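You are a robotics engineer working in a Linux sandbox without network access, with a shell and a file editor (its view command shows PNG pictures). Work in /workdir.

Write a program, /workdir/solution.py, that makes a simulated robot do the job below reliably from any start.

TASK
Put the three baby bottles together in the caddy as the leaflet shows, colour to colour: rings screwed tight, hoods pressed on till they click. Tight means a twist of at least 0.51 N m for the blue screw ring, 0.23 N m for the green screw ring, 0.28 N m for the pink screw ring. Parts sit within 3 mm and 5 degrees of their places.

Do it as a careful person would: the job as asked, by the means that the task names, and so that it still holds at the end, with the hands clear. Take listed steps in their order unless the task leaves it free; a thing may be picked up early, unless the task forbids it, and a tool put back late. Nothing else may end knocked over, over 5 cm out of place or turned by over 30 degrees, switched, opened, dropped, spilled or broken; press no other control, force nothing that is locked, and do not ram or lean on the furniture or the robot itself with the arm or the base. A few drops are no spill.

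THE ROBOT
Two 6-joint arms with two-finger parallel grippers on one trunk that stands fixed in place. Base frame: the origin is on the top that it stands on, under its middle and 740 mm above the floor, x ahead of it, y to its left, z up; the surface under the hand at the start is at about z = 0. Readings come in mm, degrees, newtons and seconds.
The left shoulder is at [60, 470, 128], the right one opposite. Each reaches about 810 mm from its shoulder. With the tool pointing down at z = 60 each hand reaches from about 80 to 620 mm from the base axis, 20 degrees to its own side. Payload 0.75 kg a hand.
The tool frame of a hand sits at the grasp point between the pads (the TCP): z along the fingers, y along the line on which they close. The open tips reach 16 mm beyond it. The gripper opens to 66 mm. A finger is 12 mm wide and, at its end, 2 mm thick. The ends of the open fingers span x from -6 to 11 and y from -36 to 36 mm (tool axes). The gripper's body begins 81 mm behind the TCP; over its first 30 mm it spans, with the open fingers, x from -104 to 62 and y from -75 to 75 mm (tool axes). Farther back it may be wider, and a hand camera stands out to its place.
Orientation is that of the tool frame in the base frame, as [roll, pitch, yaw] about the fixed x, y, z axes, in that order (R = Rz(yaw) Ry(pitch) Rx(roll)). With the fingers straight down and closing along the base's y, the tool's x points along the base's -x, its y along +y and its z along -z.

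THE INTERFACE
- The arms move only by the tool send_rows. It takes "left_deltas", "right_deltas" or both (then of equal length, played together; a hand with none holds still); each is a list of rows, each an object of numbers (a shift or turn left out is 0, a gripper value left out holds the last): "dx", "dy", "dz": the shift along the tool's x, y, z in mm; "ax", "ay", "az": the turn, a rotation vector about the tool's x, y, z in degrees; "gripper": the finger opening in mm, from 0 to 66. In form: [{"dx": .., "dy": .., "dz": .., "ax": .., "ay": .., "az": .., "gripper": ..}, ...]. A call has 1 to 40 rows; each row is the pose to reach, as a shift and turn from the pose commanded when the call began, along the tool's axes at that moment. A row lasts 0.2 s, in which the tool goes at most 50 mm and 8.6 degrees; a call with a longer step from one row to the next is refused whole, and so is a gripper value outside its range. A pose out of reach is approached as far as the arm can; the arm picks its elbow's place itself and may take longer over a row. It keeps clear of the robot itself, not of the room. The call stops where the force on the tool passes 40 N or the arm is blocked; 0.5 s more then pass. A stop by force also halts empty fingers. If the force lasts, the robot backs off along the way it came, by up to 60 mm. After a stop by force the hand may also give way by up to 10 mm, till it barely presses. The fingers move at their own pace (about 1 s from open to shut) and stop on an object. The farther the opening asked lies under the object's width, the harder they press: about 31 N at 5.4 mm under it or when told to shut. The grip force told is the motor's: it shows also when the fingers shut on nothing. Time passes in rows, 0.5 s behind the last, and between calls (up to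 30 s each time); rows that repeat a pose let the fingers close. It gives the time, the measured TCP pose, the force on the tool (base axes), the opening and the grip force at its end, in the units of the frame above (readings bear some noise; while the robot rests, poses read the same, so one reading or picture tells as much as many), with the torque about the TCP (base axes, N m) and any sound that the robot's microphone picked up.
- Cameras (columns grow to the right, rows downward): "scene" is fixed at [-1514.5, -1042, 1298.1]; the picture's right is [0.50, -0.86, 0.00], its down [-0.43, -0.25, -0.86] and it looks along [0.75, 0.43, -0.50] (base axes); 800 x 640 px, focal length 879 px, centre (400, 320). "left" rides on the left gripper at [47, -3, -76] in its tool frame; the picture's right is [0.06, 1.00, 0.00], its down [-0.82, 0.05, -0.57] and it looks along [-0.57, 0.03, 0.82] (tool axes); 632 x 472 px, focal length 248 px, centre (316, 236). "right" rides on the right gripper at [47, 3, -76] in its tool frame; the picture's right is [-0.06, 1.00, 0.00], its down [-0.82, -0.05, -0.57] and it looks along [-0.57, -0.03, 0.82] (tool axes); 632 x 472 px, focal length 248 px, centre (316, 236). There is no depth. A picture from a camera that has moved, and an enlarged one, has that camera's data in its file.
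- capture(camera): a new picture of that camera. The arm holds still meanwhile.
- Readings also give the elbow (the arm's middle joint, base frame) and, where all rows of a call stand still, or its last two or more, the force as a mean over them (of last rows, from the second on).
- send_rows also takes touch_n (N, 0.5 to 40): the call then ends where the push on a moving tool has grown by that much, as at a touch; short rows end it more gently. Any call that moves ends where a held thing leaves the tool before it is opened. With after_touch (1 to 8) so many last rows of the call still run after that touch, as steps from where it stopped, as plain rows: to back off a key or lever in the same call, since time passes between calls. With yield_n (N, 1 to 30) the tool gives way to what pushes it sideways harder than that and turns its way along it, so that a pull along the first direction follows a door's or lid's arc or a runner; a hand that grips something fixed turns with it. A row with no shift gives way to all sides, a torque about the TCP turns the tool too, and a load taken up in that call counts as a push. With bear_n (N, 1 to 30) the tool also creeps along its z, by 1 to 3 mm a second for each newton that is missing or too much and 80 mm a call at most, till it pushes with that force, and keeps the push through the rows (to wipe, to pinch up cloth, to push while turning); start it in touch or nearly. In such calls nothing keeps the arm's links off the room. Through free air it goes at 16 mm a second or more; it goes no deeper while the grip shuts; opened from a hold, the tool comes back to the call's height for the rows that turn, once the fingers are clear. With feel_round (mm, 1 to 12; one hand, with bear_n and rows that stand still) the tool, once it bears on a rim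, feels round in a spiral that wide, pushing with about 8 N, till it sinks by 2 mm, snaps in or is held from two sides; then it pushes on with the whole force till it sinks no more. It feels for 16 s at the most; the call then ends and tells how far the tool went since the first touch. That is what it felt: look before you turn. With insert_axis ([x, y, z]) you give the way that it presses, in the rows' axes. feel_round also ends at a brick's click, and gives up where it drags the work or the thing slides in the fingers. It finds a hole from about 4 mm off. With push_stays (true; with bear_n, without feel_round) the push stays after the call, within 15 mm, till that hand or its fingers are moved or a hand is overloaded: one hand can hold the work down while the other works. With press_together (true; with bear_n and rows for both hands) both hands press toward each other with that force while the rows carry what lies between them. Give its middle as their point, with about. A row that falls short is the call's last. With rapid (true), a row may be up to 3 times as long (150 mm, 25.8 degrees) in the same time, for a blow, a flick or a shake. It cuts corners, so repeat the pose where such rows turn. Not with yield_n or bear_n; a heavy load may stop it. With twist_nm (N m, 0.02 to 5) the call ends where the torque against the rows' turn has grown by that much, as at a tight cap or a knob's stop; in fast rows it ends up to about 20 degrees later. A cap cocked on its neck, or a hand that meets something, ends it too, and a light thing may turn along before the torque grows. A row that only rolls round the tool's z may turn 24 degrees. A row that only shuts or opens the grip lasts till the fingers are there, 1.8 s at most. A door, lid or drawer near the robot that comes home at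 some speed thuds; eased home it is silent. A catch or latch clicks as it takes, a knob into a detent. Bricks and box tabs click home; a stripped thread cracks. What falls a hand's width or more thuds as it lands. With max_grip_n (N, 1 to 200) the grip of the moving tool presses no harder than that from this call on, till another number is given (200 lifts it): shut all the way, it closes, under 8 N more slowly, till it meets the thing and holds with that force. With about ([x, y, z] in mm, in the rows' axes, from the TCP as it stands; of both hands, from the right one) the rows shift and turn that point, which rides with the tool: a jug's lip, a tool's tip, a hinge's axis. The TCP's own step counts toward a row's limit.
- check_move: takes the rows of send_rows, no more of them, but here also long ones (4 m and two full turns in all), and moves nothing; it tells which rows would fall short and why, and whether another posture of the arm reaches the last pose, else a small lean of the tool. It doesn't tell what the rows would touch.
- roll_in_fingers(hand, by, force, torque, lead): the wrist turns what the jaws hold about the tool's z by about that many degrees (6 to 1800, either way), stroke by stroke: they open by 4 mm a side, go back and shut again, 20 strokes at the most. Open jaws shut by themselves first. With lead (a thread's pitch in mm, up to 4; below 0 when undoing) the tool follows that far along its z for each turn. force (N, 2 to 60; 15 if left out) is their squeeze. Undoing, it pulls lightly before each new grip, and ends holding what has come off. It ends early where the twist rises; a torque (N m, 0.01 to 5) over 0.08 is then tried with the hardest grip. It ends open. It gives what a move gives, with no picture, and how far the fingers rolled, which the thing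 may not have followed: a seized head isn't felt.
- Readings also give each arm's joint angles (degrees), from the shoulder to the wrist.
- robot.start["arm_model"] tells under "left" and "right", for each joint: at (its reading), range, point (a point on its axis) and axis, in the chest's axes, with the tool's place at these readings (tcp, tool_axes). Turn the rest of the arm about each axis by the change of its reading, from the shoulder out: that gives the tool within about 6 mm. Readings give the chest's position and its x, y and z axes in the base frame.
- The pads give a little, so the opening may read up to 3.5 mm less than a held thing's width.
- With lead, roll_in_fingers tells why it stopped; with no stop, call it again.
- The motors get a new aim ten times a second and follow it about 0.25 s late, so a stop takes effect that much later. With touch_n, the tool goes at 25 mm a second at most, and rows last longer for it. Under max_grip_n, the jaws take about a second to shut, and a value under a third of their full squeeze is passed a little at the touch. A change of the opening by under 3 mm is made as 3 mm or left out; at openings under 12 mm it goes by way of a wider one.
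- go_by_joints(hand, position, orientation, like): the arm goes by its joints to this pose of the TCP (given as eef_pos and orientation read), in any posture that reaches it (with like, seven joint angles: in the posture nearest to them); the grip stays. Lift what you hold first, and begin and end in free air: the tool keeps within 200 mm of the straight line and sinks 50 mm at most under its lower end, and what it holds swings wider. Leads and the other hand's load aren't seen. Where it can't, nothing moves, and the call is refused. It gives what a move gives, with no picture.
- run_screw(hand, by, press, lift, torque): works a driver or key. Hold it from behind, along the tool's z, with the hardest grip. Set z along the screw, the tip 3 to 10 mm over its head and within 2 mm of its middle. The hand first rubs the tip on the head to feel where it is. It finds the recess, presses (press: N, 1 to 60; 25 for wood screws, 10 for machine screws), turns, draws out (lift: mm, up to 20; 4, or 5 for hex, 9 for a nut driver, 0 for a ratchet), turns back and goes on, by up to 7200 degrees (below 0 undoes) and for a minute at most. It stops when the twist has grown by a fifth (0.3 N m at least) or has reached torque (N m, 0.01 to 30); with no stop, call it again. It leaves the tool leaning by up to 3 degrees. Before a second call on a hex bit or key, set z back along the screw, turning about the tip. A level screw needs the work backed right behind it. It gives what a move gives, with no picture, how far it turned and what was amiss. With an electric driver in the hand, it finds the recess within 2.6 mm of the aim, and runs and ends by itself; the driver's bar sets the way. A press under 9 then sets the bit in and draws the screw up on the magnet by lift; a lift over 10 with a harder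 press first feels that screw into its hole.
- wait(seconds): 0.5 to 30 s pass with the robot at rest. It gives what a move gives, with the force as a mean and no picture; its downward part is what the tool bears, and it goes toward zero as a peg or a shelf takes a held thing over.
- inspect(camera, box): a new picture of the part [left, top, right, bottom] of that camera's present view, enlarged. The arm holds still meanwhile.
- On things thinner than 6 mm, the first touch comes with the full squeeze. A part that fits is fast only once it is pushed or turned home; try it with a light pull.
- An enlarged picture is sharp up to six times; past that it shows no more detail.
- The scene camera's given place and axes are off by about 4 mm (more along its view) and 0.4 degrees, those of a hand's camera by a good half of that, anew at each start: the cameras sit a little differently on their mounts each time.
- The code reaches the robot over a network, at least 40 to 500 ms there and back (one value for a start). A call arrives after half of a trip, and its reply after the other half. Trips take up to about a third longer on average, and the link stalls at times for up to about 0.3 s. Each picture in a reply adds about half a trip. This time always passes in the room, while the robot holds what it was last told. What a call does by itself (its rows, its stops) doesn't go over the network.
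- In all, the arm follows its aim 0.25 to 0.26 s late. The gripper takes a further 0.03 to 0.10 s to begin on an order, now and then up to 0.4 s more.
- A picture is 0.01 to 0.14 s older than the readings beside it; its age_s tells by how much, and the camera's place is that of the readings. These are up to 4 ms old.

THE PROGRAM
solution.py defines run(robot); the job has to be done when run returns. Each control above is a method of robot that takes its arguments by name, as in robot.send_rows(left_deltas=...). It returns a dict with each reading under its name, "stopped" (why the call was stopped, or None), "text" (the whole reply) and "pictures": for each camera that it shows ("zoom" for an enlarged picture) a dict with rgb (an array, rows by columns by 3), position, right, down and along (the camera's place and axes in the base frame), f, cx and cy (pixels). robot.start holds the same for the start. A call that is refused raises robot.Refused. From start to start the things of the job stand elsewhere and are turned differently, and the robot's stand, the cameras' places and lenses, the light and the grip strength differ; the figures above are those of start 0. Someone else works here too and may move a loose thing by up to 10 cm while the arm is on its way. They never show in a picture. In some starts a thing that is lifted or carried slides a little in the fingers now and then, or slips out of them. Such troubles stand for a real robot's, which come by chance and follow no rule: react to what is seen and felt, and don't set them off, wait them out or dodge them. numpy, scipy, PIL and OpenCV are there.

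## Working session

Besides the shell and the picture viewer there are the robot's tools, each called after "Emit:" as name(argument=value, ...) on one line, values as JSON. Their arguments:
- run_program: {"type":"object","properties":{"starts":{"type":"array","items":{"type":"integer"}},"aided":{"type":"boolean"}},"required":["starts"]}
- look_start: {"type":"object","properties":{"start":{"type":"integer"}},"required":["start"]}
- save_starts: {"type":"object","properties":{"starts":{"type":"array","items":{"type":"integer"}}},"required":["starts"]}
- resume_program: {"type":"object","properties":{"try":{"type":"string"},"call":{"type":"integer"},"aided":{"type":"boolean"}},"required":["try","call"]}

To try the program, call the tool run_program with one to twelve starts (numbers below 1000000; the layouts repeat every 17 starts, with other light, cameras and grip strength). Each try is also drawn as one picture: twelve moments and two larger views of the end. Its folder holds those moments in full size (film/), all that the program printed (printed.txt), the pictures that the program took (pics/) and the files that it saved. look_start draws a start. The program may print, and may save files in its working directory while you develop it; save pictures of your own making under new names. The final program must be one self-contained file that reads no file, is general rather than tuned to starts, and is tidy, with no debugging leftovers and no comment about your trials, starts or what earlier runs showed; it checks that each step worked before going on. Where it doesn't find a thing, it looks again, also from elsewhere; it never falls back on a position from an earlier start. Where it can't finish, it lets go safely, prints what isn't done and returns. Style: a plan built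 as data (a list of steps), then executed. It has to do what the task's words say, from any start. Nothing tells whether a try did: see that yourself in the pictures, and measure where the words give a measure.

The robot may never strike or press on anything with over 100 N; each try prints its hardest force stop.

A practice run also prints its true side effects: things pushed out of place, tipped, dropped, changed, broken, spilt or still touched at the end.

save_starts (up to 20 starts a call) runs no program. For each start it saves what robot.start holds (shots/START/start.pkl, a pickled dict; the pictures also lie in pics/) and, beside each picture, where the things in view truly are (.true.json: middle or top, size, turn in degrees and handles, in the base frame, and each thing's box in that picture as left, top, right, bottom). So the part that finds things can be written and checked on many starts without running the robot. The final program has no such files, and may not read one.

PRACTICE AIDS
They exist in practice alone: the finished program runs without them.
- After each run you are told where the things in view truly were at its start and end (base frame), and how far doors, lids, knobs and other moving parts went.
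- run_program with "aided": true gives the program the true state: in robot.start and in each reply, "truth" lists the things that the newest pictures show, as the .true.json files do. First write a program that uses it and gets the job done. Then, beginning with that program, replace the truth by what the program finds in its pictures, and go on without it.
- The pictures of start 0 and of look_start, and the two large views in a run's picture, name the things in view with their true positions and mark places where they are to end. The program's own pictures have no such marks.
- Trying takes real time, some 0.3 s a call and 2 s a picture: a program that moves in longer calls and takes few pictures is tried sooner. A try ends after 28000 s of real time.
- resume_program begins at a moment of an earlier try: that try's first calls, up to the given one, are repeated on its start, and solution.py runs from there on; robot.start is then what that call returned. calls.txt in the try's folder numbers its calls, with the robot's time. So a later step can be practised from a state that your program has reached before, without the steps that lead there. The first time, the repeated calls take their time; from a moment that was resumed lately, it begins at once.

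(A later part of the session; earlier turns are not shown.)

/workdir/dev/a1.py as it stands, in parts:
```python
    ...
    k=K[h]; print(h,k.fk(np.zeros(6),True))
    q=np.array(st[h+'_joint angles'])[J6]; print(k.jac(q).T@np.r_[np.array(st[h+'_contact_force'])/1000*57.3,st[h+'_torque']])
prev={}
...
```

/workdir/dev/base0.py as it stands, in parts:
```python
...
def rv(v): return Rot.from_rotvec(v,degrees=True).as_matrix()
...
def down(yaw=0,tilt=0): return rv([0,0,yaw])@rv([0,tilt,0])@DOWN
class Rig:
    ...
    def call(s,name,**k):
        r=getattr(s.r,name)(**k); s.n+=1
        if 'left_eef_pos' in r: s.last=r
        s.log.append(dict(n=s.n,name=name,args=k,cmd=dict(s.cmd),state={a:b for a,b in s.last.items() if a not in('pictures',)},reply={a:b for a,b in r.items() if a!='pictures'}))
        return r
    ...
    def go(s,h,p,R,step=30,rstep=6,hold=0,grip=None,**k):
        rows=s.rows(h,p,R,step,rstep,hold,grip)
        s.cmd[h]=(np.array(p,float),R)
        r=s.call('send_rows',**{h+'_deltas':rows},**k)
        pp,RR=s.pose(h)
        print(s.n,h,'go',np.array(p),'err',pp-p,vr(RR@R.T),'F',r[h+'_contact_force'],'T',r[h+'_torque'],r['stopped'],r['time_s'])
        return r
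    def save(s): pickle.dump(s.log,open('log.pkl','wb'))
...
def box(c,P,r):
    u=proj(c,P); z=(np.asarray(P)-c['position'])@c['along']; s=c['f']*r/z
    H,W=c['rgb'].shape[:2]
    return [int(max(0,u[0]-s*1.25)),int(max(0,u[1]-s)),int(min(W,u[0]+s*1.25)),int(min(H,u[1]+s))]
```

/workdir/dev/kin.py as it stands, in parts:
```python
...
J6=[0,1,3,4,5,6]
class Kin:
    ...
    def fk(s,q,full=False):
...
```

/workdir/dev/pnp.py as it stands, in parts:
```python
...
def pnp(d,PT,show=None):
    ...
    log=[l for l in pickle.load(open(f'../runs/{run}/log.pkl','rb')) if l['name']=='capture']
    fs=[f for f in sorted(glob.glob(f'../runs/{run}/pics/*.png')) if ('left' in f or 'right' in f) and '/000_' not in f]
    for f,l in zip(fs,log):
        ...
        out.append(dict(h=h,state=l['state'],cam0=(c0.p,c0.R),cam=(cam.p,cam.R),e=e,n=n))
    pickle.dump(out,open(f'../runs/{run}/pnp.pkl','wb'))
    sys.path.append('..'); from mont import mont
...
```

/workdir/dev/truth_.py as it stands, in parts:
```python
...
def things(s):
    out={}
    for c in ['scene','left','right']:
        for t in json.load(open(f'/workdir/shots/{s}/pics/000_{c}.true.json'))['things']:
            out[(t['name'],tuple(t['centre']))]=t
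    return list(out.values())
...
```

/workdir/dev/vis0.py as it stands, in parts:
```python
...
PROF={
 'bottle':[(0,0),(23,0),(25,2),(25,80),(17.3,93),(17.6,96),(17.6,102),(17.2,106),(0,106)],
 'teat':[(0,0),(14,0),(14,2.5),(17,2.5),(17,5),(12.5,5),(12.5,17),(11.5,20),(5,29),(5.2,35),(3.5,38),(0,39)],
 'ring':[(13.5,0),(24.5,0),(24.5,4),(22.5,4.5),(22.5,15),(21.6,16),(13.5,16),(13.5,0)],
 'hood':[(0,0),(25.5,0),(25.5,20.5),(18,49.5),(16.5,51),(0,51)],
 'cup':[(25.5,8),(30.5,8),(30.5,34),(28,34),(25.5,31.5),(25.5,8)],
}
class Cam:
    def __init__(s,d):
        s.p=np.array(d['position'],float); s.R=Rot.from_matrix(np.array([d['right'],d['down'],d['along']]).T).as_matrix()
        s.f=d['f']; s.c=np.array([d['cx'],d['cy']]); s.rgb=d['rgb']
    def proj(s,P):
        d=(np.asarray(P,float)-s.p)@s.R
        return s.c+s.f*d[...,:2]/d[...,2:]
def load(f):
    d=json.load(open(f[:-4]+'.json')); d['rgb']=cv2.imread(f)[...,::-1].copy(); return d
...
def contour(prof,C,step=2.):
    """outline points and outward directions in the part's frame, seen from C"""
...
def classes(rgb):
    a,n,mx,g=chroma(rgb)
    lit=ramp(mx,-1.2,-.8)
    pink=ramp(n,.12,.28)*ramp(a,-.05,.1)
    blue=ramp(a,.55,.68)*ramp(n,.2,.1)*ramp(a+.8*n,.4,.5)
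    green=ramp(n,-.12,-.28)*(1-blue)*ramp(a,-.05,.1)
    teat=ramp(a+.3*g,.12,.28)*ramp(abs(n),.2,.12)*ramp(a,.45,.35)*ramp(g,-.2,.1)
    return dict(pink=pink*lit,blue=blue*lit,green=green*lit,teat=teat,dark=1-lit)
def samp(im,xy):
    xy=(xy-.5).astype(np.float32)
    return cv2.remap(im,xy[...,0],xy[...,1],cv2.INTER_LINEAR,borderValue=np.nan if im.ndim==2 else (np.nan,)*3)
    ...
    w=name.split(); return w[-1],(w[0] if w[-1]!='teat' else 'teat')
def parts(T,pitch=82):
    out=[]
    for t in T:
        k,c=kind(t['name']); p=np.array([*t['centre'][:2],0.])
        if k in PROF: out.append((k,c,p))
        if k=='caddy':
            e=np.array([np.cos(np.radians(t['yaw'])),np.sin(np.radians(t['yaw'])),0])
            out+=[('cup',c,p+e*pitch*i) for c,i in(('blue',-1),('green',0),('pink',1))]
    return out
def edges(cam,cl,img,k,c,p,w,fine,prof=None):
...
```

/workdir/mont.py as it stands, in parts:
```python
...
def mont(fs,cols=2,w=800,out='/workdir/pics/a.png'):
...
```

View /workdir/pics/a.png

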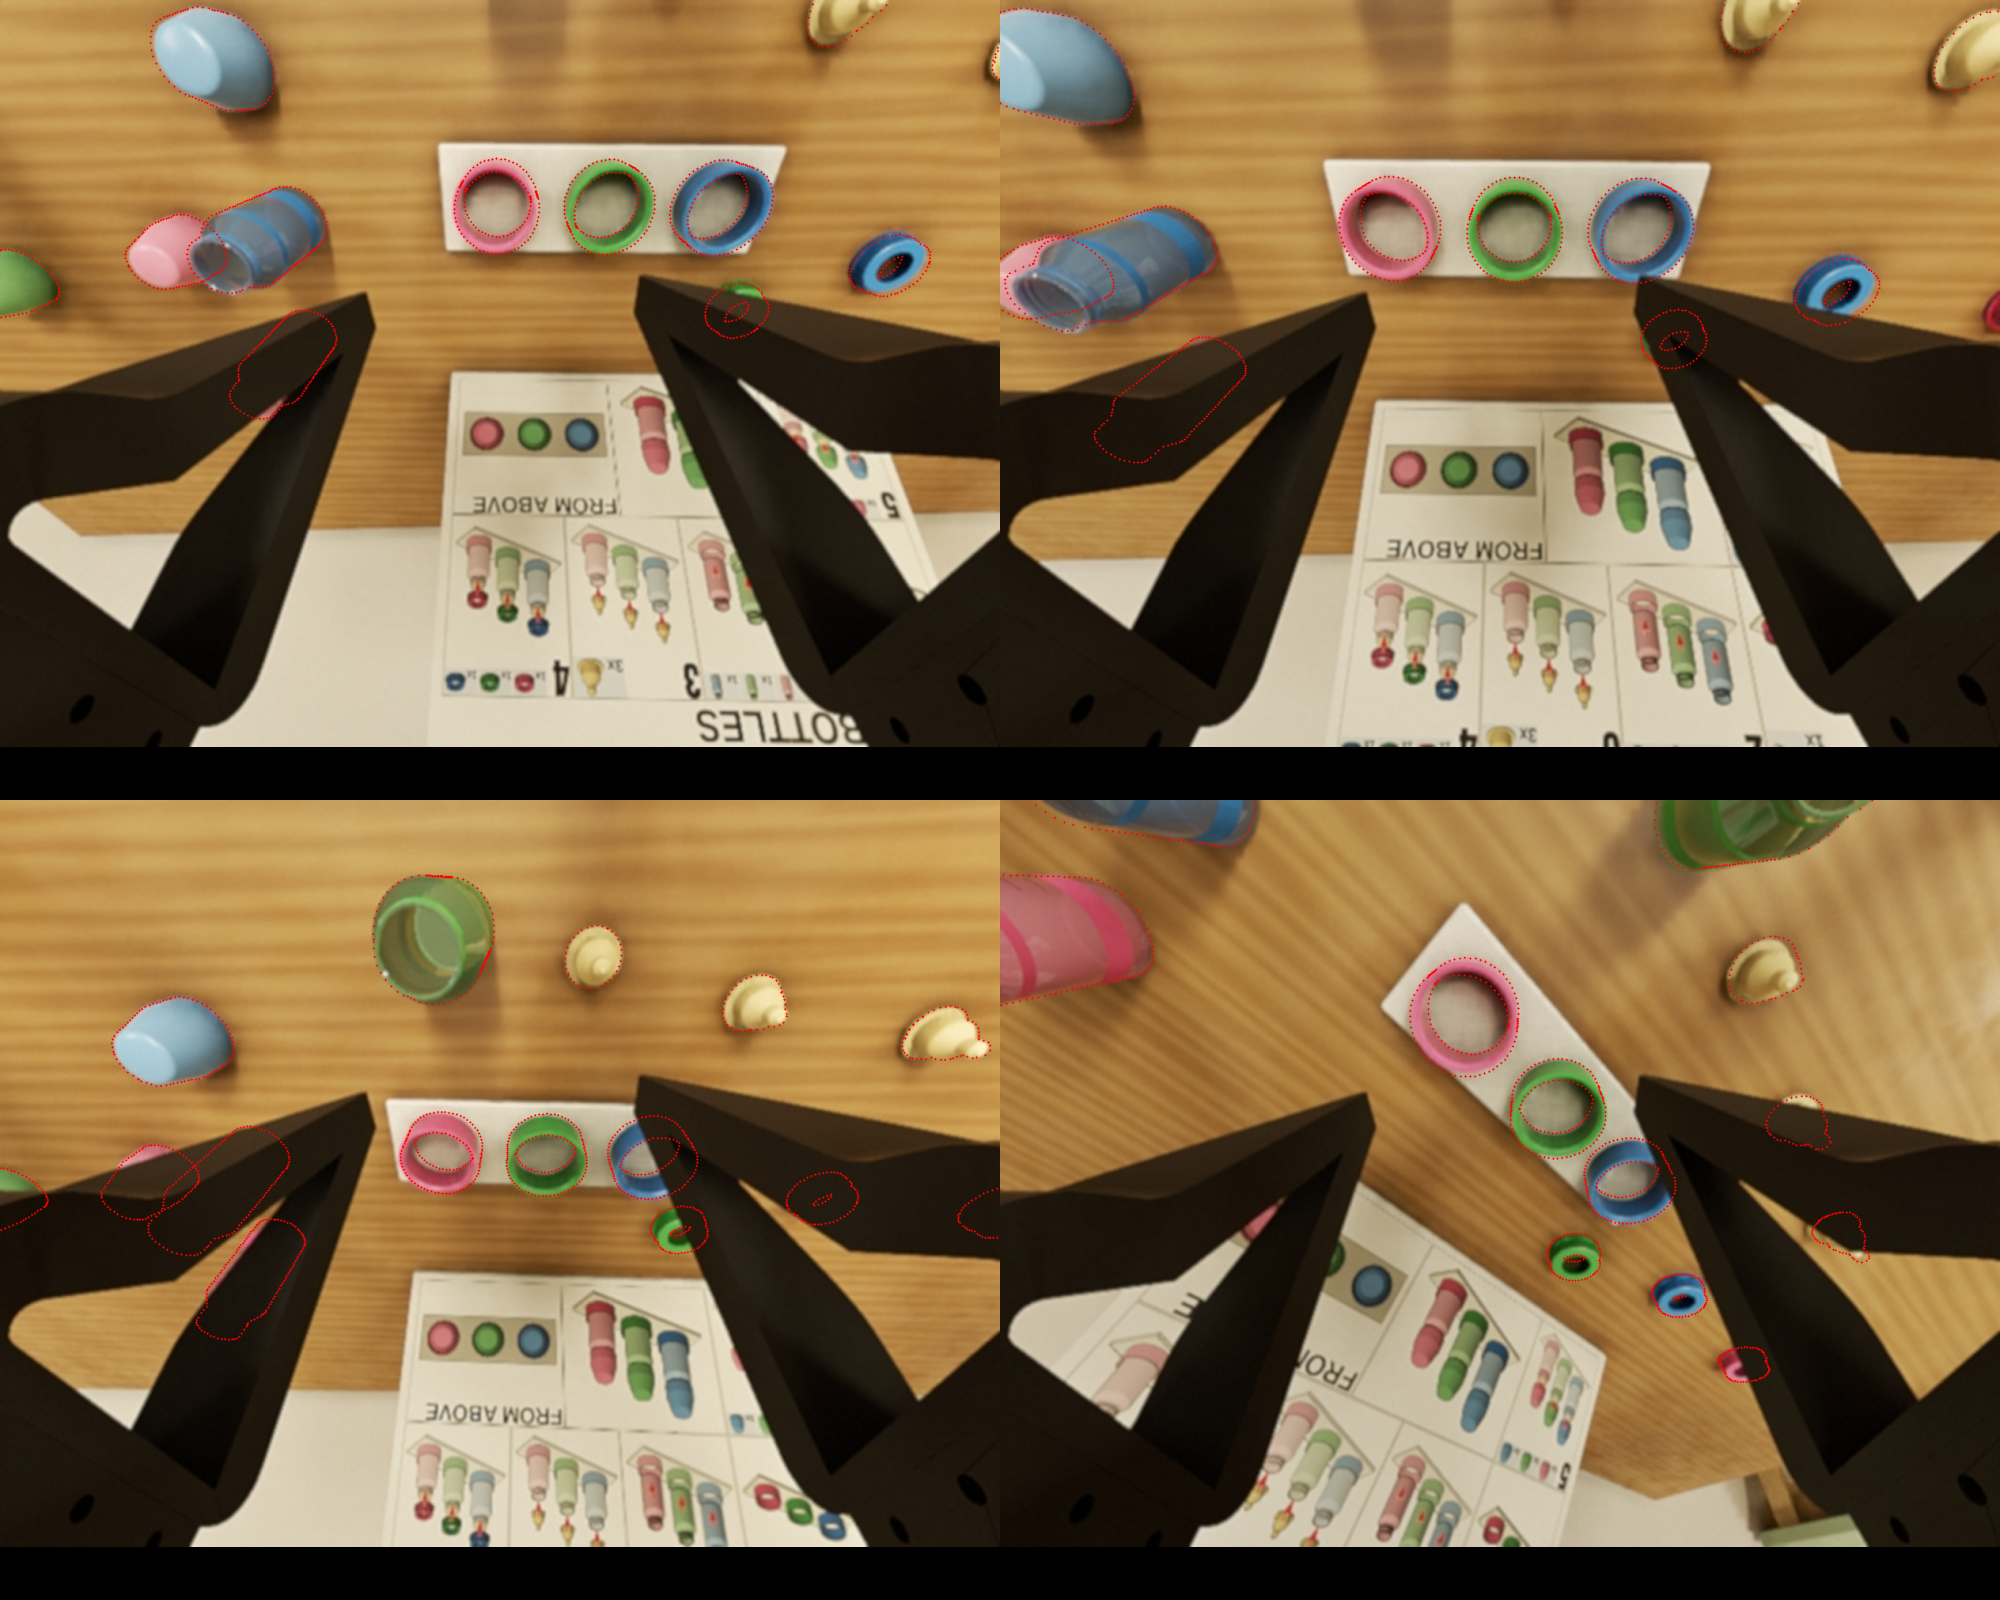

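```bash
cd /workdir; cat dev/base0.py > solution.py; cat >> solution.py <<'E'
def run(robot):
    g=Rig(robot)
    c=robot.start['pictures']['scene']
    g.go('left',[250,600,300],down(0))
    g.go('right',[200,-720,300],down(0))
    for t in robot.start['truth']:
        if 'leaf' in t['name']: continue
        g.call('inspect',camera='scene',box=box(c,t['centre'],130 if 'caddy' in t['name'] else 90))
    g.save()
E
```

```text
(no output)
```

Emit:
run_program(starts=[14,2], aided=true)

```text
start 14: the program ran to its end; ended at 12 s after 15 calls; force stops 0; side effects: none; picture: runs/006_start14/film.png
truly, at the start (base frame, mm): bottle caddy middle [332.0, -25.0, 17.0], turned -94.0 degrees; blue baby bottle middle [330.0, -273.0, 53.0], turned 10.0 degrees; bottle teat middle [256.0, 233.0, 20.0], turned -163.0 degrees; green baby bottle middle [176.0, -80.0, 53.0], turned -137.0 degrees; bottle teat middle [197.0, 5.0, 20.0], turned 69.0 degrees; pink baby bottle middle [435.0, -298.0, 53.0], turned -64.0 degrees; bottle teat middle [230.0, 109.0, 20.0], turned -54.0 degrees; blue screw ring middle [397.0, 216.0, 8.0], turned 137.0 degrees; blue bottle hood middle [229.0, -277.0, 26.0], turned -165.0 degrees; green screw ring middle [432.0, 102.0, 8.0], turned 38.0 degrees; green bottle hood middle [364.0, -540.0, 26.0], turned -125.0 degrees; pink screw ring middle [418.0, 372.0, 8.0], turned -166.0 degrees; pink bottle hood middle [346.0, -369.0, 26.0], turned 48.0 degrees; baby bottle leaflet middle [602.0, 36.0, 133.0], turned -94.0 degrees
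truly, at the end (base frame, mm): bottle caddy middle [332.0, -25.0, 17.0], turned -94.0 degrees; blue baby bottle middle [330.0, -273.0, 53.0], turned 10.0 degrees; bottle teat middle [256.0, 233.0, 20.0], turned -163.0 degrees; green baby bottle middle [176.0, -80.0, 53.0], turned -137.0 degrees; bottle teat middle [197.0, 5.0, 20.0], turned 69.0 degrees; pink baby bottle middle [435.0, -298.0, 53.0], turned -64.0 degrees; bottle teat middle [230.0, 109.0, 20.0], turned -54.0 degrees; blue screw ring middle [397.0, 216.0, 8.0], turned 137.0 degrees; blue bottle hood middle [229.0, -277.0, 26.0], turned -165.0 degrees; green screw ring middle [432.0, 102.0, 8.0], turned 38.0 degrees; green bottle hood middle [364.0, -540.0, 26.0], turned -125.0 degrees; pink screw ring middle [418.0, 372.0, 8.0], turned -166.0 degrees; pink bottle hood middle [346.0, -369.0, 26.0], turned 48.0 degrees
1 left go [250 600 300] err [-3.5 -1.1 -4.3] [-1.2 -0.3 -0. ] F [-5.9, -4.4, -8.8] T [0.2, -0.21, 0.02] None 4.4
2 right go [ 200 -720  300] err [-1.6  0.9 -6.5] [ 1.  -0.3 -0.1] F [-4.6, 8.2, -8.4] T [-0.29, -0.1, -0.03] None 8.5

start 2: the program ran to its end; ended at 14 s after 15 calls; force stops 0; side effects: none; picture: runs/006_start2/film.png
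truly, at the start (base frame, mm): bottle caddy middle [329.0, -37.0, 17.0], turned -89.0 degrees; blue baby bottle middle [68.0, -242.0, 53.0], turned 71.0 degrees; bottle teat middle [422.0, 284.0, 20.0], turned -22.0 degrees; green baby bottle middle [293.0, -240.0, 53.0], turned -98.0 degrees; bottle teat middle [303.0, 145.0, 20.0], turned 51.0 degrees; pink baby bottle middle [380.0, -363.0, 53.0], turned -108.0 degrees; bottle teat middle [243.0, 321.0, 20.0], turned -62.0 degrees; blue screw ring middle [436.0, 10.0, 8.0], turned 123.0 degrees; blue bottle hood middle [211.0, 37.0, 26.0], turned 52.0 degrees; green screw ring middle [390.0, 170.0, 8.0], turned -171.0 degrees; green bottle hood middle [315.0, -468.0, 26.0], turned -9.0 degrees; pink screw ring middle [212.0, 126.0, 8.0], turned -71.0 degrees; pink bottle hood middle [172.0, -257.0, 26.0], turned -63.0 degrees; baby bottle leaflet middle [621.0, 75.0, 133.0], turned -96.0 degrees
truly, at the end (base frame, mm): bottle caddy middle [329.0, -37.0, 17.0], turned -89.0 degrees; blue baby bottle middle [68.0, -242.0, 53.0], turned 71.0 degrees; bottle teat middle [422.0, 284.0, 20.0], turned -22.0 degrees; green baby bottle middle [293.0, -240.0, 53.0], turned -98.0 degrees; bottle teat middle [303.0, 145.0, 20.0], turned 51.0 degrees; pink baby bottle middle [380.0, -363.0, 53.0], turned -108.0 degrees; bottle teat middle [243.0, 321.0, 20.0], turned -62.0 degrees; blue screw ring middle [436.0, 10.0, 8.0], turned 123.0 degrees; blue bottle hood middle [211.0, 37.0, 26.0], turned 52.0 degrees; green screw ring middle [390.0, 170.0, 8.0], turned -171.0 degrees; green bottle hood middle [315.0, -468.0, 26.0], turned -9.0 degrees; pink screw ring middle [212.0, 126.0, 8.0], turned -71.0 degrees; pink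 bottle hood middle [172.0, -257.0, 26.0], turned -63.0 degrees
1 left go [250 600 300] err [-3.2 -0.7 -4.2] [-1.2 -0.3  0.1] F [-5.0, -4.8, -7.6] T [0.23, -0.21, 0.09] None 4.1
2 right go [ 200 -720  300] err [-1.8  1.8 -7.4] [ 1.4 -0.2  0.3] F [-4.3, 8.6, -7.5] T [-0.07, 0.02, -0.02] None 8.8
```

```bash
cd /workdir/dev; cat > prof.py <<'E'
from vis0 import *
from scipy.optimize import least_squares
import sys,truth_
sys.path.append('..'); from mont import mont
views=[]
for run,s in (('006_start14',14),('006_start2',2)):
    PT=parts(truth_.things(s))
    for f in sorted(glob.glob(f'../runs/{run}/pics/*zoom.png')):
        cam=Cam(load(f)); cl=classes(cam.rgb); img=np.sqrt(cv2.GaussianBlur(cam.rgb.astype(np.float32),(0,0),.8))
        us=[np.linalg.norm(cam.proj(p+[0,0,PROF[k][-2][1]/2 if k!='cup' else 17])-[400,320]) for k,c,p in PT]
        i=int(np.argmin(us))
        for k,c,p in ([PT[i]] if PT[i][0]!='cup' else [x for x in PT if x[0]=='cup']):
            # coarse shift
            P,O=contour(PROF[k],cam.p-p,4.); I=cam.proj(P+p-1.5*O);Ou=cam.proj(P+p+1.5*O)
            sh=np.array([(a,b) for a in range(-90,91,3) for b in range(-90,91,3)])
            sc=np.nansum(samp(cl[c],I[None]+sh[:,None])-samp(cl[c],Ou[None]+sh[:,None]),1)
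            z=(p-cam.p)@cam.R[:,2]; p=p+cam.R[:,:2]@sh[sc.argmax()]*z/cam.f
            views.append(dict(cam=cam,cl=cl,img=img,k=k,c=c,p=p,s=s))
def mk(k,x):
    if k=='bottle': return [(0,0),(x[0]-x[1],0),(x[0],x[1]),(x[0],x[2]),(x[3],x[4]),(x[5],x[4]+3),(x[5],102),(x[6],x[7]),(0,x[7])]
    if k=='teat': return [(0,0),(13,0),(13,x[0]),(x[1],x[0]),(x[1],x[2]),(x[3],x[2]),(x[3],x[4]),(x[5],x[6]),(x[7],x[8]),(x[9],x[10]),(x[11],38),(0,39)]
    if k=='ring': return [(x[0],0),(x[1],0),(x[1],x[2]),(x[3],x[2]+.5),(x[3],x[4]-1),(x[3]-1,x[4]),(x[0],x[4]),(x[0],x[4]-2),(18,x[4]-2),(18,0),(x[0]+5,0)][1:-1]+[(x[1],0)]
    if k=='hood': return [(0,0),(x[0],0),(x[1],x[2]),(x[3],x[4]-1.5),(x[3]-1.5,x[4]),(0,x[4])]
    if k=='cup': return [(x[0],x[1]),(x[2],x[1]),(x[2],34),(x[0]+2.5,34),(x[0],x[3]),(x[0],x[1])]
X0=dict(bottle=[25,2,80,17.3,93,17.6,17.2,106],teat=[2.5,17,5,12.5,17,11.5,20,5,29,5.2,35,3.5],ring=[13.5,24.5,4,22.5,16],hood=[25.5,25.5,20.5,18,51],cup=[25.5,8,30.5,31.5])
from scipy.spatial import cKDTree
show=[]
for k in X0:
    V=[v for v in views if v['k']==k]; x=np.array(X0[k],float); n=len(x); y=np.r_[x,np.zeros(2*len(V))]
    def pos(y,j): v=V[j]; return v['p']+v['cam'].R[:,:2]@y[n+2*j:n+2*j+2]
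    for w,fine in [(8,0),(6,0),(4,0),(3,1),(2.5,1)]:
        E=[edges(v['cam'],v['cl'],v['img'],k,v['c'],pos(y,j),w,fine,mk(k,y[:n])) for j,v in enumerate(V)]
        # linearise: each edge point hangs on its nearest profile place
        P0=np.array(mk(k,y[:n]),float); ts=np.arange(0,len(P0)-1,.02)
        ip=lambda P,t: np.c_[np.interp(t,np.arange(len(P)),P[:,0]),np.interp(t,np.arange(len(P)),P[:,1])]
        tr=cKDTree(ip(P0,ts)); TT=[ts[tr.query(np.c_[np.hypot(*e[0][:,:2].T),e[0][:,2]])[1]] for e in E]
        def res(y):
            P=np.array(mk(k,y[:n]),float); out=[(y[:n]-x)*.3]
            for j,(v,e,t) in enumerate(zip(V,E,TT)):
                if e[3]<.5: continue
                rz=ip(P,t); a=np.arctan2(e[0][:,1],e[0][:,0])
                out.append(((v['cam'].proj(np.c_[rz[:,0]*np.cos(a),rz[:,0]*np.sin(a),rz[:,1]]+pos(y,j))-e[1])*e[2]).sum(1))
            return np.concatenate(out)
        r=least_squares(res,y,loss='cauchy',f_scale=w/4); y=r.x
    print(k,[round(e[3],2) for e in E],np.median(abs(r.fun)),[tuple(float(round(a,1)) for a in p) for p in mk(k,y[:n])])
    if k=='cup':
        for j in range(0,len(V),3): print([np.linalg.norm(pos(y,j+i)-pos(y,j+i+1)) for i in (0,1)])
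    for j in (0,len(V)-2):
        v=V[j]; p=pos(y,j); U=v['cam'].proj(contour(mk(k,y[:n]),v['cam'].p-p,2.)[0]+p); c=(U.max(0)+U.min(0))/2; r=int((U.max(0)-U.min(0)).max()/2+10); s=200/r
        im=cv2.warpAffine(v['cam'].rgb[...,::-1],np.array([[s,0,250-s*(c[0]-.5)],[0,s,200-s*(c[1]-.5)]]),(500,400),flags=cv2.INTER_CUBIC)
        for u in U: cv2.circle(im,tuple(np.round((u-c)*s+[250,200]).astype(int)),1,(0,0,255),-1)
        show.append(im)
mont(show,4,500)
E
time python3 prof.py
```

```text
bottle [np.float64(0.0), np.float64(0.45), np.float64(0.81), np.float64(0.0), np.float64(0.4), np.float64(0.92)] 0.4367184498862038 [(0.0, 0.0), (22.1, 0.0), (25.1, 3.0), (25.1, 81.9), (16.0, 93.8), (18.0, 96.8), (18.0, 102.0), (17.6, 106.0), (0.0, 106.0)]
teat [np.float64(0.71), np.float64(0.66), np.float64(0.71), np.float64(0.69), np.float64(0.74), np.float64(0.0)] 0.3252024051855199 [(0.0, 0.0), (13.0, 0.0), (13.0, 4.5), (17.2, 4.5), (17.2, 4.5), (12.4, 4.5), (12.4, 17.8), (10.8, 19.9), (5.1, 27.6), (5.1, 35.6), (2.8, 38.0), (0.0, 39.0)]
ring [np.float64(0.86), np.float64(0.87), np.float64(0.87), np.float64(0.93), np.float64(0.84), np.float64(0.91)] 0.20537269608600517 [(24.5, 0.0), (24.5, 3.8), (22.2, 4.3), (22.2, 15.0), (21.2, 16.0), (13.4, 16.0), (13.4, 14.0), (18.0, 14.0), (18.0, 0.0), (24.5, 0.0)]
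hood [np.float64(0.75), np.float64(1.0), np.float64(1.0), np.float64(0.97), np.float64(1.0), np.float64(0.98)] 0.2855396535343526 [(0.0, 0.0), (25.6, 0.0), (25.6, 20.0), (17.6, 48.1), (16.1, 49.6), (0.0, 49.6)]
cup [np.float64(0.83), np.float64(0.97), np.float64(0.97), np.float64(0.97), np.float64(0.97), np.float64(0.97)] 0.2867242392384991 [(26.1, 9.9), (30.5, 9.9), (30.5, 34.0), (28.6, 34.0), (26.1, 32.2), (26.1, 9.9)]
[np.float64(84.40402193210078), np.float64(84.4156684484148)]
[np.float64(83.57029999000464), np.float64(83.5421341740178)]
real	0m4.401s
user	0m5.137s
sys	0m0.591s
```

View /workdir/pics/a.png

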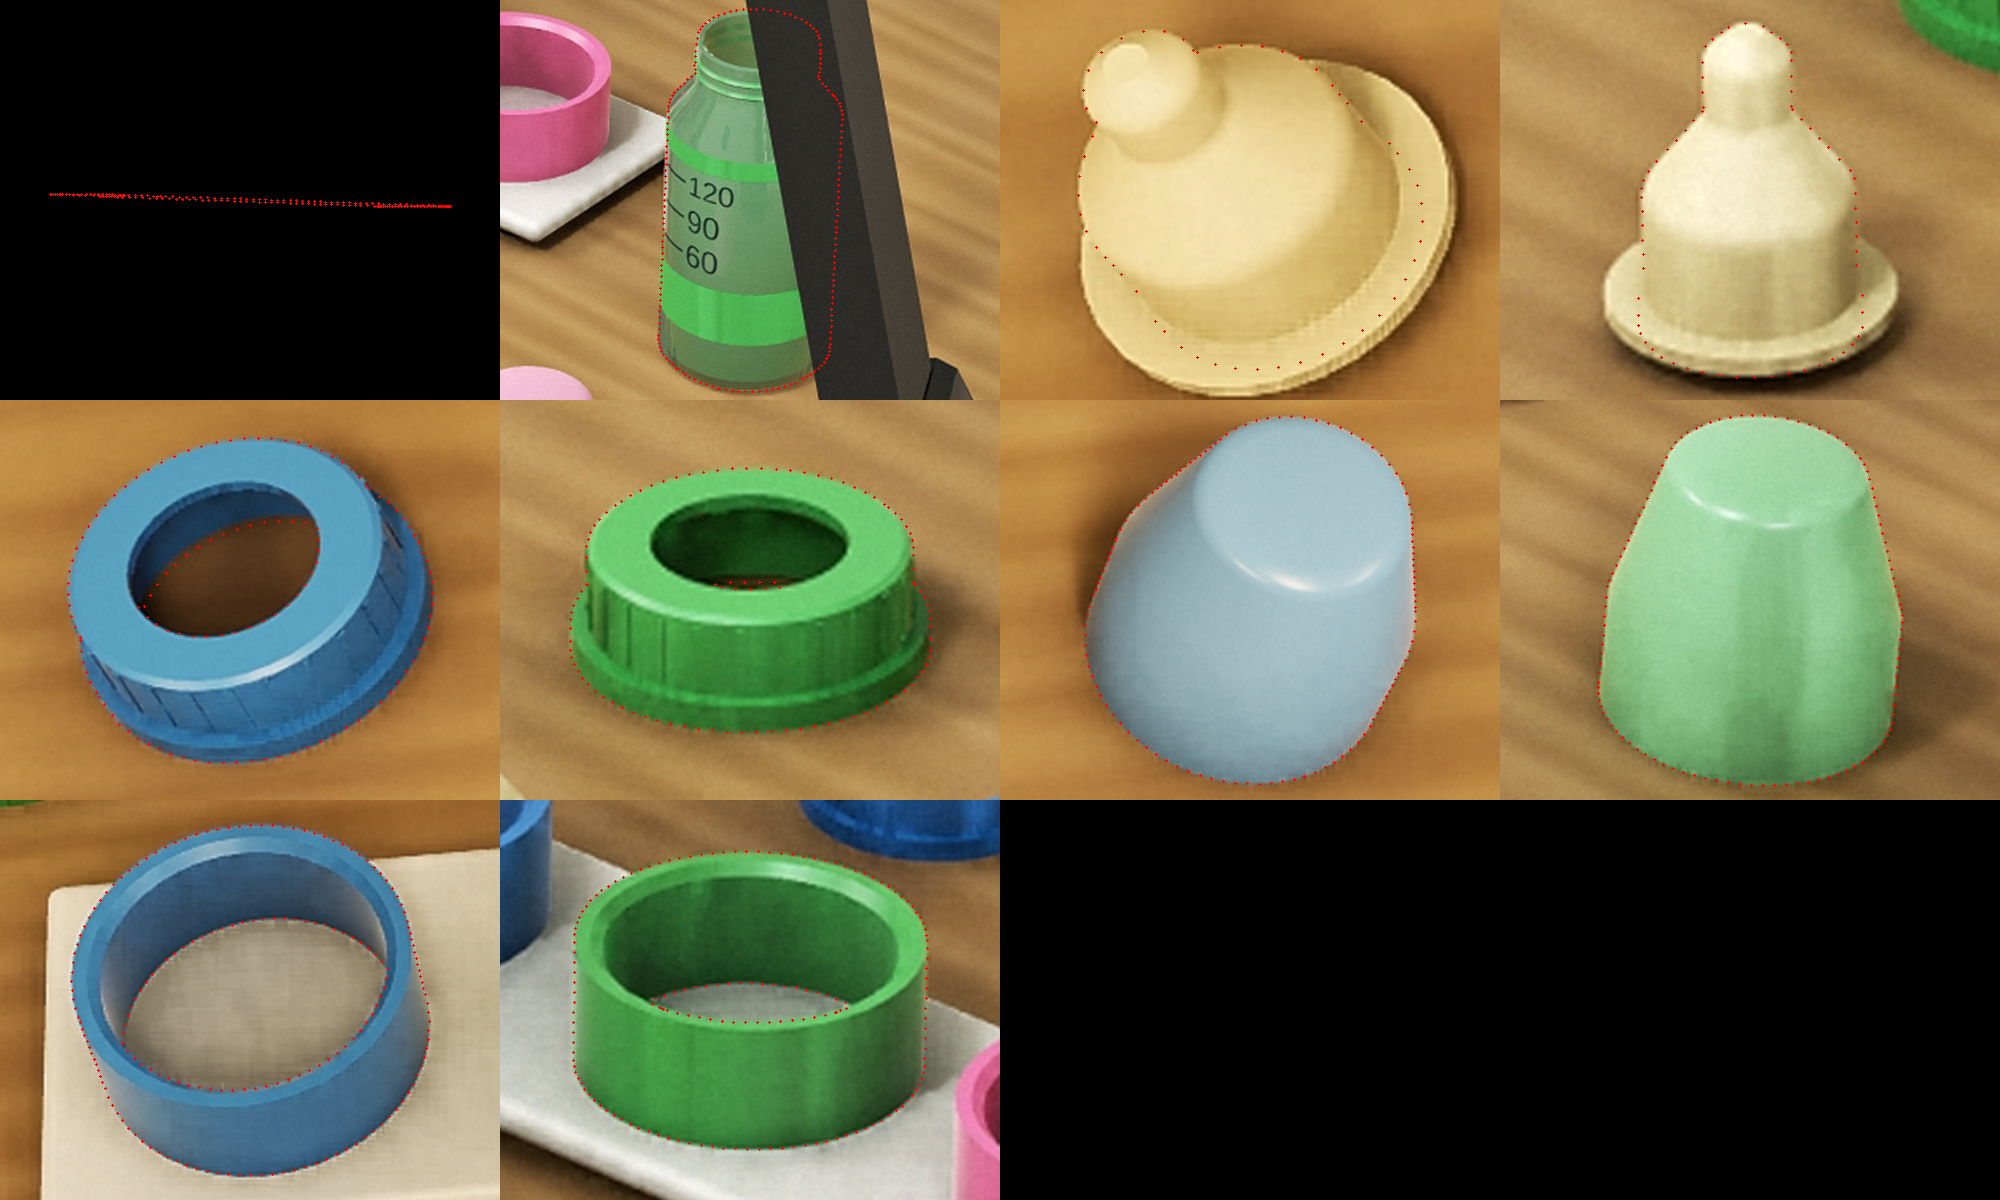

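```bash
cd /workdir/dev; python3 - <<'E'
import re
s=open('vis0.py').read()
a=s.index('PROF={'); b=s.index('class Cam')
s=s[:a]+'''PROF={
 'bottle':[(0,0),(22.3,0),(25,2.8),(25,82),(17,93),(17.8,96),(17.8,102),(17.5,106),(0,106)],
 'teat':[(0,0),(13,0),(13,2.5),(17,2.5),(17,4.8),(12.4,4.8),(12.4,17.5),(10.8,20),(5.1,27.6),(5.1,35.6),(2.8,38),(0,39)],
 'ring':[(24.5,0),(24.5,3.8),(22.2,4.3),(22.2,15),(21.2,16),(13.4,16),(13.4,14),(18.5,14),(18.5,0),(24.5,0)],
 'hood':[(0,0),(25.6,0),(25.6,20),(17.6,48.6),(16.1,50.2),(0,50.2)],
 'cup':[(26,10),(30.5,10),(30.5,34),(28.3,34),(26,32),(26,10)],
}
'''+s[b:]
s=s.replace('pitch=82','pitch=84')
open('vis0.py','w').write(s)
E
python3 pnp.py 004_start14
cat > ba.py <<'E'
from vis0 import *
from scipy.optimize import least_squares
import sys,truth_
run=sys.argv[1]; s=int(run.split('start')[-1]); PT=parts(truth_.things(s)); st=pickle.load(open(f'../shots/{s}/start.pkl','rb'))
D=pickle.load(open(f'../runs/{run}/pnp.pkl','rb'))
fs=[f for f in sorted(glob.glob(f'../runs/{run}/pics/*.png')) if ('left' in f or 'right' in f) and '/000_' not in f]
K={h:Kin(st,h) for h in('left','right')}
for d,f in zip(D,fs):
    cam=Cam(load(f)); cam.p,cam.R=d['cam']; cl=classes(cam.rgb); img=np.sqrt(cv2.GaussianBlur(cam.rgb.astype(np.float32),(0,0),.6))
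    E=[(j,edges(cam,cl,img,k,c,p,1.5,1)) for j,(k,c,p) in enumerate(PT) if (p-cam.p)@cam.R[:,2]>40]
    E=[(j,e) for j,e in E if e is not None and e[3]>.4]
    d['J']=np.concatenate([np.full(len(e[0]),j)[::2] for j,e in E]); d['P'],d['U'],d['N']=[np.vstack([e[i][::2] for j,e in E]) for i in range(3)]; d['c']=cam
    h=d['h']; q=np.array(d['state'][h+'_joint angles'])[J6]; d['q']=q
    p,R,P,A=K[h].fk(q,True); d['PA']=(P,A)
    com=[(P[1]+P[2])/2,(P[2]+P[4])/2,P[4]*.5+p*.5]; m=[1.2,1.2,.9]; first=[1,2,5]
    d['g']=np.array([sum(np.cross(c-P[i],[0,0,-9.81*mm/1000])@A[i] for c,mm,fi in zip(com,m,first) if i<=fi) for i in range(6)])
P0=np.array([p for k,c,p in PT])
def model(mode):
    n=len(PT)*2
    def pose(d,x,i):
        y=x[n+(d['h']=='right')*18:][:18]; dq=y[:6]+y[6:12]*d['g']; P,A=d['PA']; p,R=d['cam0']
        p=p+R@y[12:15]; R=R@rv(y[15:18])
        if mode: dq=dq+x[n+37+6*i:][:6]
        for j in range(5,-1,-1):
            Rj=rv(A[j]*dq[j]); p=P[j]+Rj@(p-P[j]); R=Rj@R
        return p,R
    def res(x):
        out=[x[:n]/.4]; PP=P0+np.c_[x[:n].reshape(-1,2),np.zeros(len(PT))]
        for k in (0,1): out.append(x[n+18*k:][:18]/np.r_[[2]*6,[.5]*6,[2]*3,[.3]*3])
        if mode: out.append(x[n+37:]/.5)
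        for i,d in enumerate(D):
            c=d['c']; c.p,c.R=pose(d,x,i); r=(((c.proj(d['P']+PP[d['J']])-d['U'])*d['N']).sum(1)+x[n+36])
            d['r']=r; out.append(np.sign(r)*np.sqrt(np.log1p((r/.5)**2))*.5)
        return np.concatenate(out)
    r=least_squares(res,np.zeros(n+37+mode*6*len(D)),max_nfev=15); res(r.x); x=r.x
    print('mode',mode,'cost',r.cost,'edge bias',x[n+36]); print(x[:n]); print(x[n:n+18]); print(x[n+18:n+36])
    prev={}
    for i,d in enumerate(D):
        print(d['h'],round(np.median(abs(d['r'])),2),x[n+37+6*i:][:6] if mode else '',(d['q']-prev.get(d['h'],d['q'])).round(0),d['g']); prev[d['h']]=d['q']
model(0);model(1)
E
time python3 ba.py 004_start14
```

```text
004_right.png [ 302.  -248.7  250.7] cam err [ 1.92  1.31 -2.4  -1.07 -1.14 -0.12] tcp err [ 3.4  -0.2  -1.36] res 0.32 9
007_right.png [ 299.1 -101.3  261. ] cam err [ 2.09  2.21 -3.02 -0.85 -1.12 -0.33] tcp err [ 3.52  0.83 -1.99] res 0.37 8
009_right.png [299.4 -31.  220.8] cam err [-0.16  3.36 -4.54 -0.91 -1.48 -0.4 ] tcp err [ 1.73  1.84 -3.18] res 0.3 8
011_right.png [203.  -47.1 209.8] cam err [ 1.37  2.33 -4.3  -0.68 -1.36 -0.26] tcp err [ 3.11  1.22 -3.07] res 0.31 9
014_right.png [299.5 -98.3 193.9] cam err [-0.33  3.85 -3.05 -0.91 -1.6  -0.18] tcp err [ 1.88  2.53 -2.46] res 0.34 8
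016_right.png [300.6 -99.1 193.4] cam err [-2.37  5.01 -0.98 -1.07 -1.81 -0.21] tcp err [ 0.2   3.58 -1.66] res 0.34 9
018_right.png [ 300.8 -246.8  196.8] cam err [ 0.67  3.49 -0.56 -1.1  -1.22 -0.1 ] tcp err [ 2.37  2.02 -1.32] res 0.25 12
021_right.png [ 302.8 -397.4  198.5] cam err [ 4.82  2.13 -0.15 -1.43 -0.22  0.02] tcp err [ 5.1   0.25 -0.79] res 0.36 7
024_right.png [ 296.7 -302.7  200.5] cam err [ 3.17  0.56 -2.17 -1.14 -0.91  0.05] tcp err [ 4.36 -0.89 -1.32] res 0.24 7
026_right.png [ 299.7 -102.2  202.1] cam err [ 1.57 -0.34 -2.58 -0.52 -0.97 -0.1 ] tcp err [ 2.77 -1.08 -1.68] res 0.37 6
029_right.png [ 299.1 -101.4  201.7] cam err [-0.61  0.85 -2.91 -0.79 -1.16 -0.05] tcp err [ 0.87 -0.19 -2.25] res 0.39 8
031_right.png [251.6 -98.1 290. ] cam err [ 2.23  2.92 -3.74 -0.8  -1.15 -0.46] tcp err [ 3.68  1.49 -2.67] res 0.28 12
034_right.png [ 379.5 -201.9  301.3] cam err [ 1.04  1.85 -2.61 -0.97 -1.14 -0.48] tcp err [ 2.49  0.18 -1.56] res 0.35 8
036_right.png [300.  -99.3 186.2] cam err [ 0.97  2.13 -3.42 -0.92 -1.33  0.02] tcp err [ 2.7   0.96 -2.22] res 0.3 7
/088_left.png [298.9 252.4 263.1] cam err [-6.48  3.45 -2.12 -1.75 -0.92 -0.43] tcp err [-5.26  0.79 -1.38] res 0.29 7
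/091_left.png [299.  103.5 266.1] cam err [-4.31  3.84 -1.38 -1.78 -0.21 -0.56] tcp err [-4.02  1.01 -1.24] res 0.28 8
/093_left.png [299.6  33.1 225.9] cam err [-4.52  4.1  -1.28 -1.82 -0.18 -0.58] tcp err [-4.27  1.23 -1.16] res 0.27 8
/095_left.png [201.4  48.  211.9] cam err [-1.82  3.45  0.77 -1.79  0.81 -0.45] tcp err [-2.87  0.72  0.03] res 0.28 9
/098_left.png [299.5  99.  194.5] cam err [ 1.1   1.93 -1.38 -1.74  0.52 -0.43] tcp err [ 0.17 -0.64 -0.73] res 0.36 9
/100_left.png [299.5  99.1 194.8] cam err [-2.1  -2.13 -1.09 -1.36 -0.01 -0.26] tcp err [-2.3  -3.94  0.02] res 0.39 10
/102_left.png [300.7 248.3 197.6] cam err [ 1.02 -2.13 -2.47 -1.42  0.11 -0.28] tcp err [ 0.63 -4.   -1.29] res 0.35 12
/105_left.png [300.6 299.1 198.7] cam err [-5.29  3.16 -2.46 -1.71 -0.99 -0.22] tcp err [-3.97  0.71 -1.7 ] res 0.25 5
/108_left.png [298.  102.8 203.4] cam err [-8.38  3.95 -1.16 -1.91 -0.67 -0.41] tcp err [-7.24  1.16 -1.9 ] res 0.29 7
/110_left.png [299.  101.5 204.4] cam err [-12.04   2.79   0.91  -2.01  -0.97  -0.61] tcp err [-10.25   0.12  -0.74] res 0.28 7
/113_left.png [250.5  99.1 293.7] cam err [-0.52  4.54  0.01 -1.84  0.62 -0.67] tcp err [-1.31  1.56 -0.59] res 0.31 10
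/115_left.png [299.6  99.7 158.9] cam err [-3.99  3.02 -1.21 -1.8  -0.24 -0.21] tcp err [-3.67  0.49 -1.03] res 0.31 6
mode 0 cost 680.7576583284172 edge bias -0.08332343181443888
[ 0.92 -0.31  0.49 -0.47  0.1  -0.66  0.2  -0.63  0.19  0.24  0.09 -0.13  0.08  0.41  0.16 -0.22 -0.41  0.32  0.18  0.16 -0.27 -0.17  0.12  0.06 -0.87 -0.9   0.36 -0.48
 -0.69 -0.53]
[ 0.16 -1.29  1.21  0.89 -1.16 -0.37 -0.    0.04 -0.09  0.77  0.68 -0.    3.65 -0.61  3.84  0.17 -0.18 -0.23]
[ 0.38  0.51 -0.73 -1.27 -0.21  0.57  0.   -0.    0.12 -0.4  -0.59  0.   -0.14  1.79  0.41  0.01 -0.1  -0.03]
right 0.29  [0. 0. 0. 0. 0. 0.] [ 0.    5.28  4.38 -0.   -0.02  0.  ]
right 0.35  [ 15.  22. -31.  -0.   7.  15.] [ 0.    8.19  4.31  0.    0.   -0.  ]
right 0.31  [  4.  14. -16.   0.   1.   4.] [ 0.    9.83  4.29  0.   -0.   -0.  ]
right 0.25  [ 10. -13.  24.  -0.  -9.  10.] [ 0.    8.42  4.38  0.01 -0.03 -0.  ]
right 0.32  [-14.  -2.   5.   0.  -4. -59.] [ 0.    8.26  4.4   0.01 -0.02  0.  ]
right 0.36  [ -0.   0.   0.   0.  -0. -45.] [ 0.    8.25  4.4   0.   -0.02  0.  ]
right 0.32  [-14. -22.  28.   0.  -6. -14.] [ 0.    5.25  4.37  0.   -0.01  0.  ]
right 0.38  [-27. -15.  14.   0.   0.  18.] [ 0.    3.21  4.39 -0.   -0.    0.  ]
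right 0.24  [19.  7. -7. -0. -0. 64.] [ 0.    4.18  4.39  0.   -0.   -0.  ]
right 0.4  [ 22.  28. -35.  -0.   6.  67.] [0.   8.07 4.42 0.01 0.   0.  ]
right 0.36  [ 0.  0. -0.  0.  0. 45.] [0.   8.1  4.42 0.   0.   0.  ]
right 0.24  [  6.  -0. -17.  -0.  19. -83.] [ 0.    7.83  4.19  0.01 -0.02 -0.  ]
right 0.31  [-23.  -1.  -1.   0.   0. -23.] [ 0.    7.72  4.17  0.    0.   -0.  ]
right 0.31  [ 17.   1.  20.   0. -22.  17.] [0.   8.12 4.42 0.   0.01 0.  ]
left 0.25  [0. 0. 0. 0. 0. 0.] [ 0.    4.99  4.4  -0.01  0.01 -0.  ]
left 0.29  [ 15.  24. -31.  -0.   7.  15.] [ 0.    8.09  4.31 -0.    0.01 -0.  ]
left 0.25  [  4.  14. -15.  -0.   1.   4.] [ 0.    9.72  4.3   0.    0.01 -0.  ]
left 0.54  [ 10. -13.  23.  -0.  -9.  10.] [ 0.    8.35  4.39  0.01 -0.02  0.  ]
left 0.26  [-14.  -1.   5.   0.  -4. -59.] [ 0.    8.23  4.4  -0.   -0.01  0.  ]
left 0.28  [  0.  -0.   0.   0.   0. -45.] [ 0.    8.22  4.4  -0.   -0.01  0.  ]
left 0.27  [-15. -22.  28.   0.  -6. -15.] [ 0.    5.21  4.37 -0.   -0.01  0.  ]
left 0.34  [-8. -6.  6.  0. -1. 82.] [ 0.    4.33  4.38 -0.01 -0.    0.  ]
left 0.26  [ 22.  27. -34.  -0.   6.  67.] [ 0.    8.01  4.42 -0.    0.01 -0.  ]
left 0.31  [ 0.  1. -1. -0.  1. 45.] [ 0.    8.07  4.42  0.    0.   -0.  ]
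left 0.25  [  6.  -1. -16.  -0.  18. -84.] [ 0.    7.75  4.19  0.   -0.01  0.  ]
left 0.22  [ -6.   1.  24.   0. -27.  -6.] [ 0.    8.11  4.39  0.    0.02 -0.  ]
mode 1 cost 554.6727564267537 edge bias -0.07545411185335754
[ 0.78  0.02  0.46 -0.24  0.17 -0.55  0.37 -0.72 -0.24  0.66 -0.22 -0.36 -0.16  0.14  0.43 -0.23 -0.77  0.45 -0.04  0.85  0.   -0.23  0.    0.5  -0.39 -0.24  0.12  0.24
 -0.42 -0.38]
[ 0.06 -1.26  0.57  0.96 -1.43 -0.37 -0.    0.03  0.14  0.   -0.01 -0.    3.4   0.66  1.81  0.2  -0.16 -0.18]
[ 0.59  0.28 -0.   -1.5  -0.25  0.7   0.   -0.   -0.02 -0.   -0.    0.   -0.35  1.55  1.36  0.09 -0.04  0.  ]
right 0.28 [ 0.01 -0.13  0.1   0.05 -0.06 -0.01] [0. 0. 0. 0. 0. 0.] [ 0.    5.28  4.38 -0.   -0.02  0.  ]
right 0.3 [ 0.06  0.03 -0.06 -0.1   0.07 -0.02] [ 15.  22. -31.  -0.   7.  15.] [ 0.    8.19  4.31  0.    0.   -0.  ]
right 0.26 [ 0.09  0.09 -0.07 -0.15  0.04  0.01] [  4.  14. -16.   0.   1.   4.] [ 0.    9.83  4.29  0.   -0.   -0.  ]
right 0.22 [ 0.08  0.1   0.02 -0.11  0.03  0.08] [ 10. -13.  24.  -0.  -9.  10.] [ 0.    8.42  4.38  0.01 -0.03 -0.  ]
right 0.28 [ 0.15 -0.04  0.08 -0.18 -0.06  0.19] [-14.  -2.   5.   0.  -4. -59.] [ 0.    8.26  4.4   0.01 -0.02  0.  ]
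right 0.27 [ 0.22 -0.02 -0.08 -0.3   0.13  0.28] [ -0.   0.   0.   0.  -0. -45.] [ 0.    8.25  4.4   0.   -0.02  0.  ]
right 0.25 [-0.1   0.   -0.04  0.09  0.01 -0.  ] [-14. -22.  28.   0.  -6. -14.] [ 0.    5.25  4.37  0.   -0.01  0.  ]
right 0.28 [-0.06  0.16 -0.15  0.19  0.02 -0.03] [-27. -15.  14.   0.   0.  18.] [ 0.    3.21  4.39 -0.   -0.    0.  ]
right 0.21 [-0.1  -0.    0.03  0.09 -0.09 -0.04] [19.  7. -7. -0. -0. 64.] [ 0.    4.18  4.39  0.   -0.   -0.  ]
right 0.32 [-0.3  -0.19  0.16  0.37 -0.09 -0.32] [ 22.  28. -35.  -0.   6.  67.] [0.   8.07 4.42 0.01 0.   0.  ]
right 0.29 [ 0.07  0.01 -0.01 -0.06  0.02  0.05] [ 0.  0. -0.  0.  0. 45.] [0.   8.1  4.42 0.   0.   0.  ]
right 0.19 [ 0.03  0.05  0.01 -0.03  0.01 -0.07] [  6.  -0. -17.  -0.  19. -83.] [ 0.    7.83  4.19  0.01 -0.02 -0.  ]
right 0.29 [-0.16 -0.12  0.12  0.12 -0.11 -0.17] [-23.  -1.  -1.   0.   0. -23.] [ 0.    7.72  4.17  0.    0.   -0.  ]
right 0.27 [ 0.04  0.1  -0.1  -0.06  0.09  0.08] [ 17.   1.  20.   0. -22.  17.] [0.   8.12 4.42 0.   0.01 0.  ]
left 0.19 [-0.   -0.13 -0.05 -0.09  0.14 -0.01] [0. 0. 0. 0. 0. 0.] [ 0.    4.99  4.4  -0.01  0.01 -0.  ]
left 0.23 [-0.06  0.    0.07  0.02 -0.05 -0.03] [ 15.  24. -31.  -0.   7.  15.] [ 0.    8.09  4.31 -0.    0.01 -0.  ]
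left 0.21 [-0.05 -0.08  0.3   0.07 -0.17 -0.04] [  4.  14. -15.  -0.   1.   4.] [ 0.    9.72  4.3   0.    0.01 -0.  ]
left 0.22 [ 0.12  0.22 -0.37  0.05  0.12  0.12] [ 10. -13.  23.  -0.  -9.  10.] [ 0.    8.35  4.39  0.01 -0.02  0.  ]
left 0.25 [ 0.01 -0.    0.05  0.01 -0.1   0.01] [-14.  -1.   5.   0.  -4. -59.] [ 0.    8.23  4.4  -0.   -0.01  0.  ]
left 0.27 [ 0.14  0.06 -0.07 -0.07 -0.01  0.16] [  0.  -0.   0.   0.   0. -45.] [ 0.    8.22  4.4  -0.   -0.01  0.  ]
left 0.26 [-0.06  0.1  -0.19  0.07  0.19 -0.06] [-15. -22.  28.   0.  -6. -15.] [ 0.    5.21  4.37 -0.   -0.01  0.  ]
left 0.19 [-0.11 -0.16  0.05 -0.04  0.06 -0.11] [-8. -6.  6.  0. -1. 82.] [ 0.    4.33  4.38 -0.01 -0.    0.  ]
left 0.23 [-0.02 -0.04  0.12  0.   -0.13 -0.03] [ 22.  27. -34.  -0.   6.  67.] [ 0.    8.01  4.42 -0.    0.01 -0.  ]
left 0.25 [ 0.01 -0.17  0.2   0.04 -0.12 -0.12] [ 0.  1. -1. -0.  1. 45.] [ 0.    8.07  4.42  0.    0.   -0.  ]
left 0.23 [-0.06  0.01 -0.    0.09  0.02 -0.03] [  6.  -1. -16.  -0.  18. -84.] [ 0.    7.75  4.19  0.   -0.01  0.  ]
left 0.2 [ 0.1   0.1  -0.08 -0.09 -0.04  0.11] [ -6.   1.  24.   0. -27.  -6.] [ 0.    8.11  4.39  0.    0.02 -0.  ]
real	0m17.316s
user	0m23.948s
sys	0m0.191s
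```

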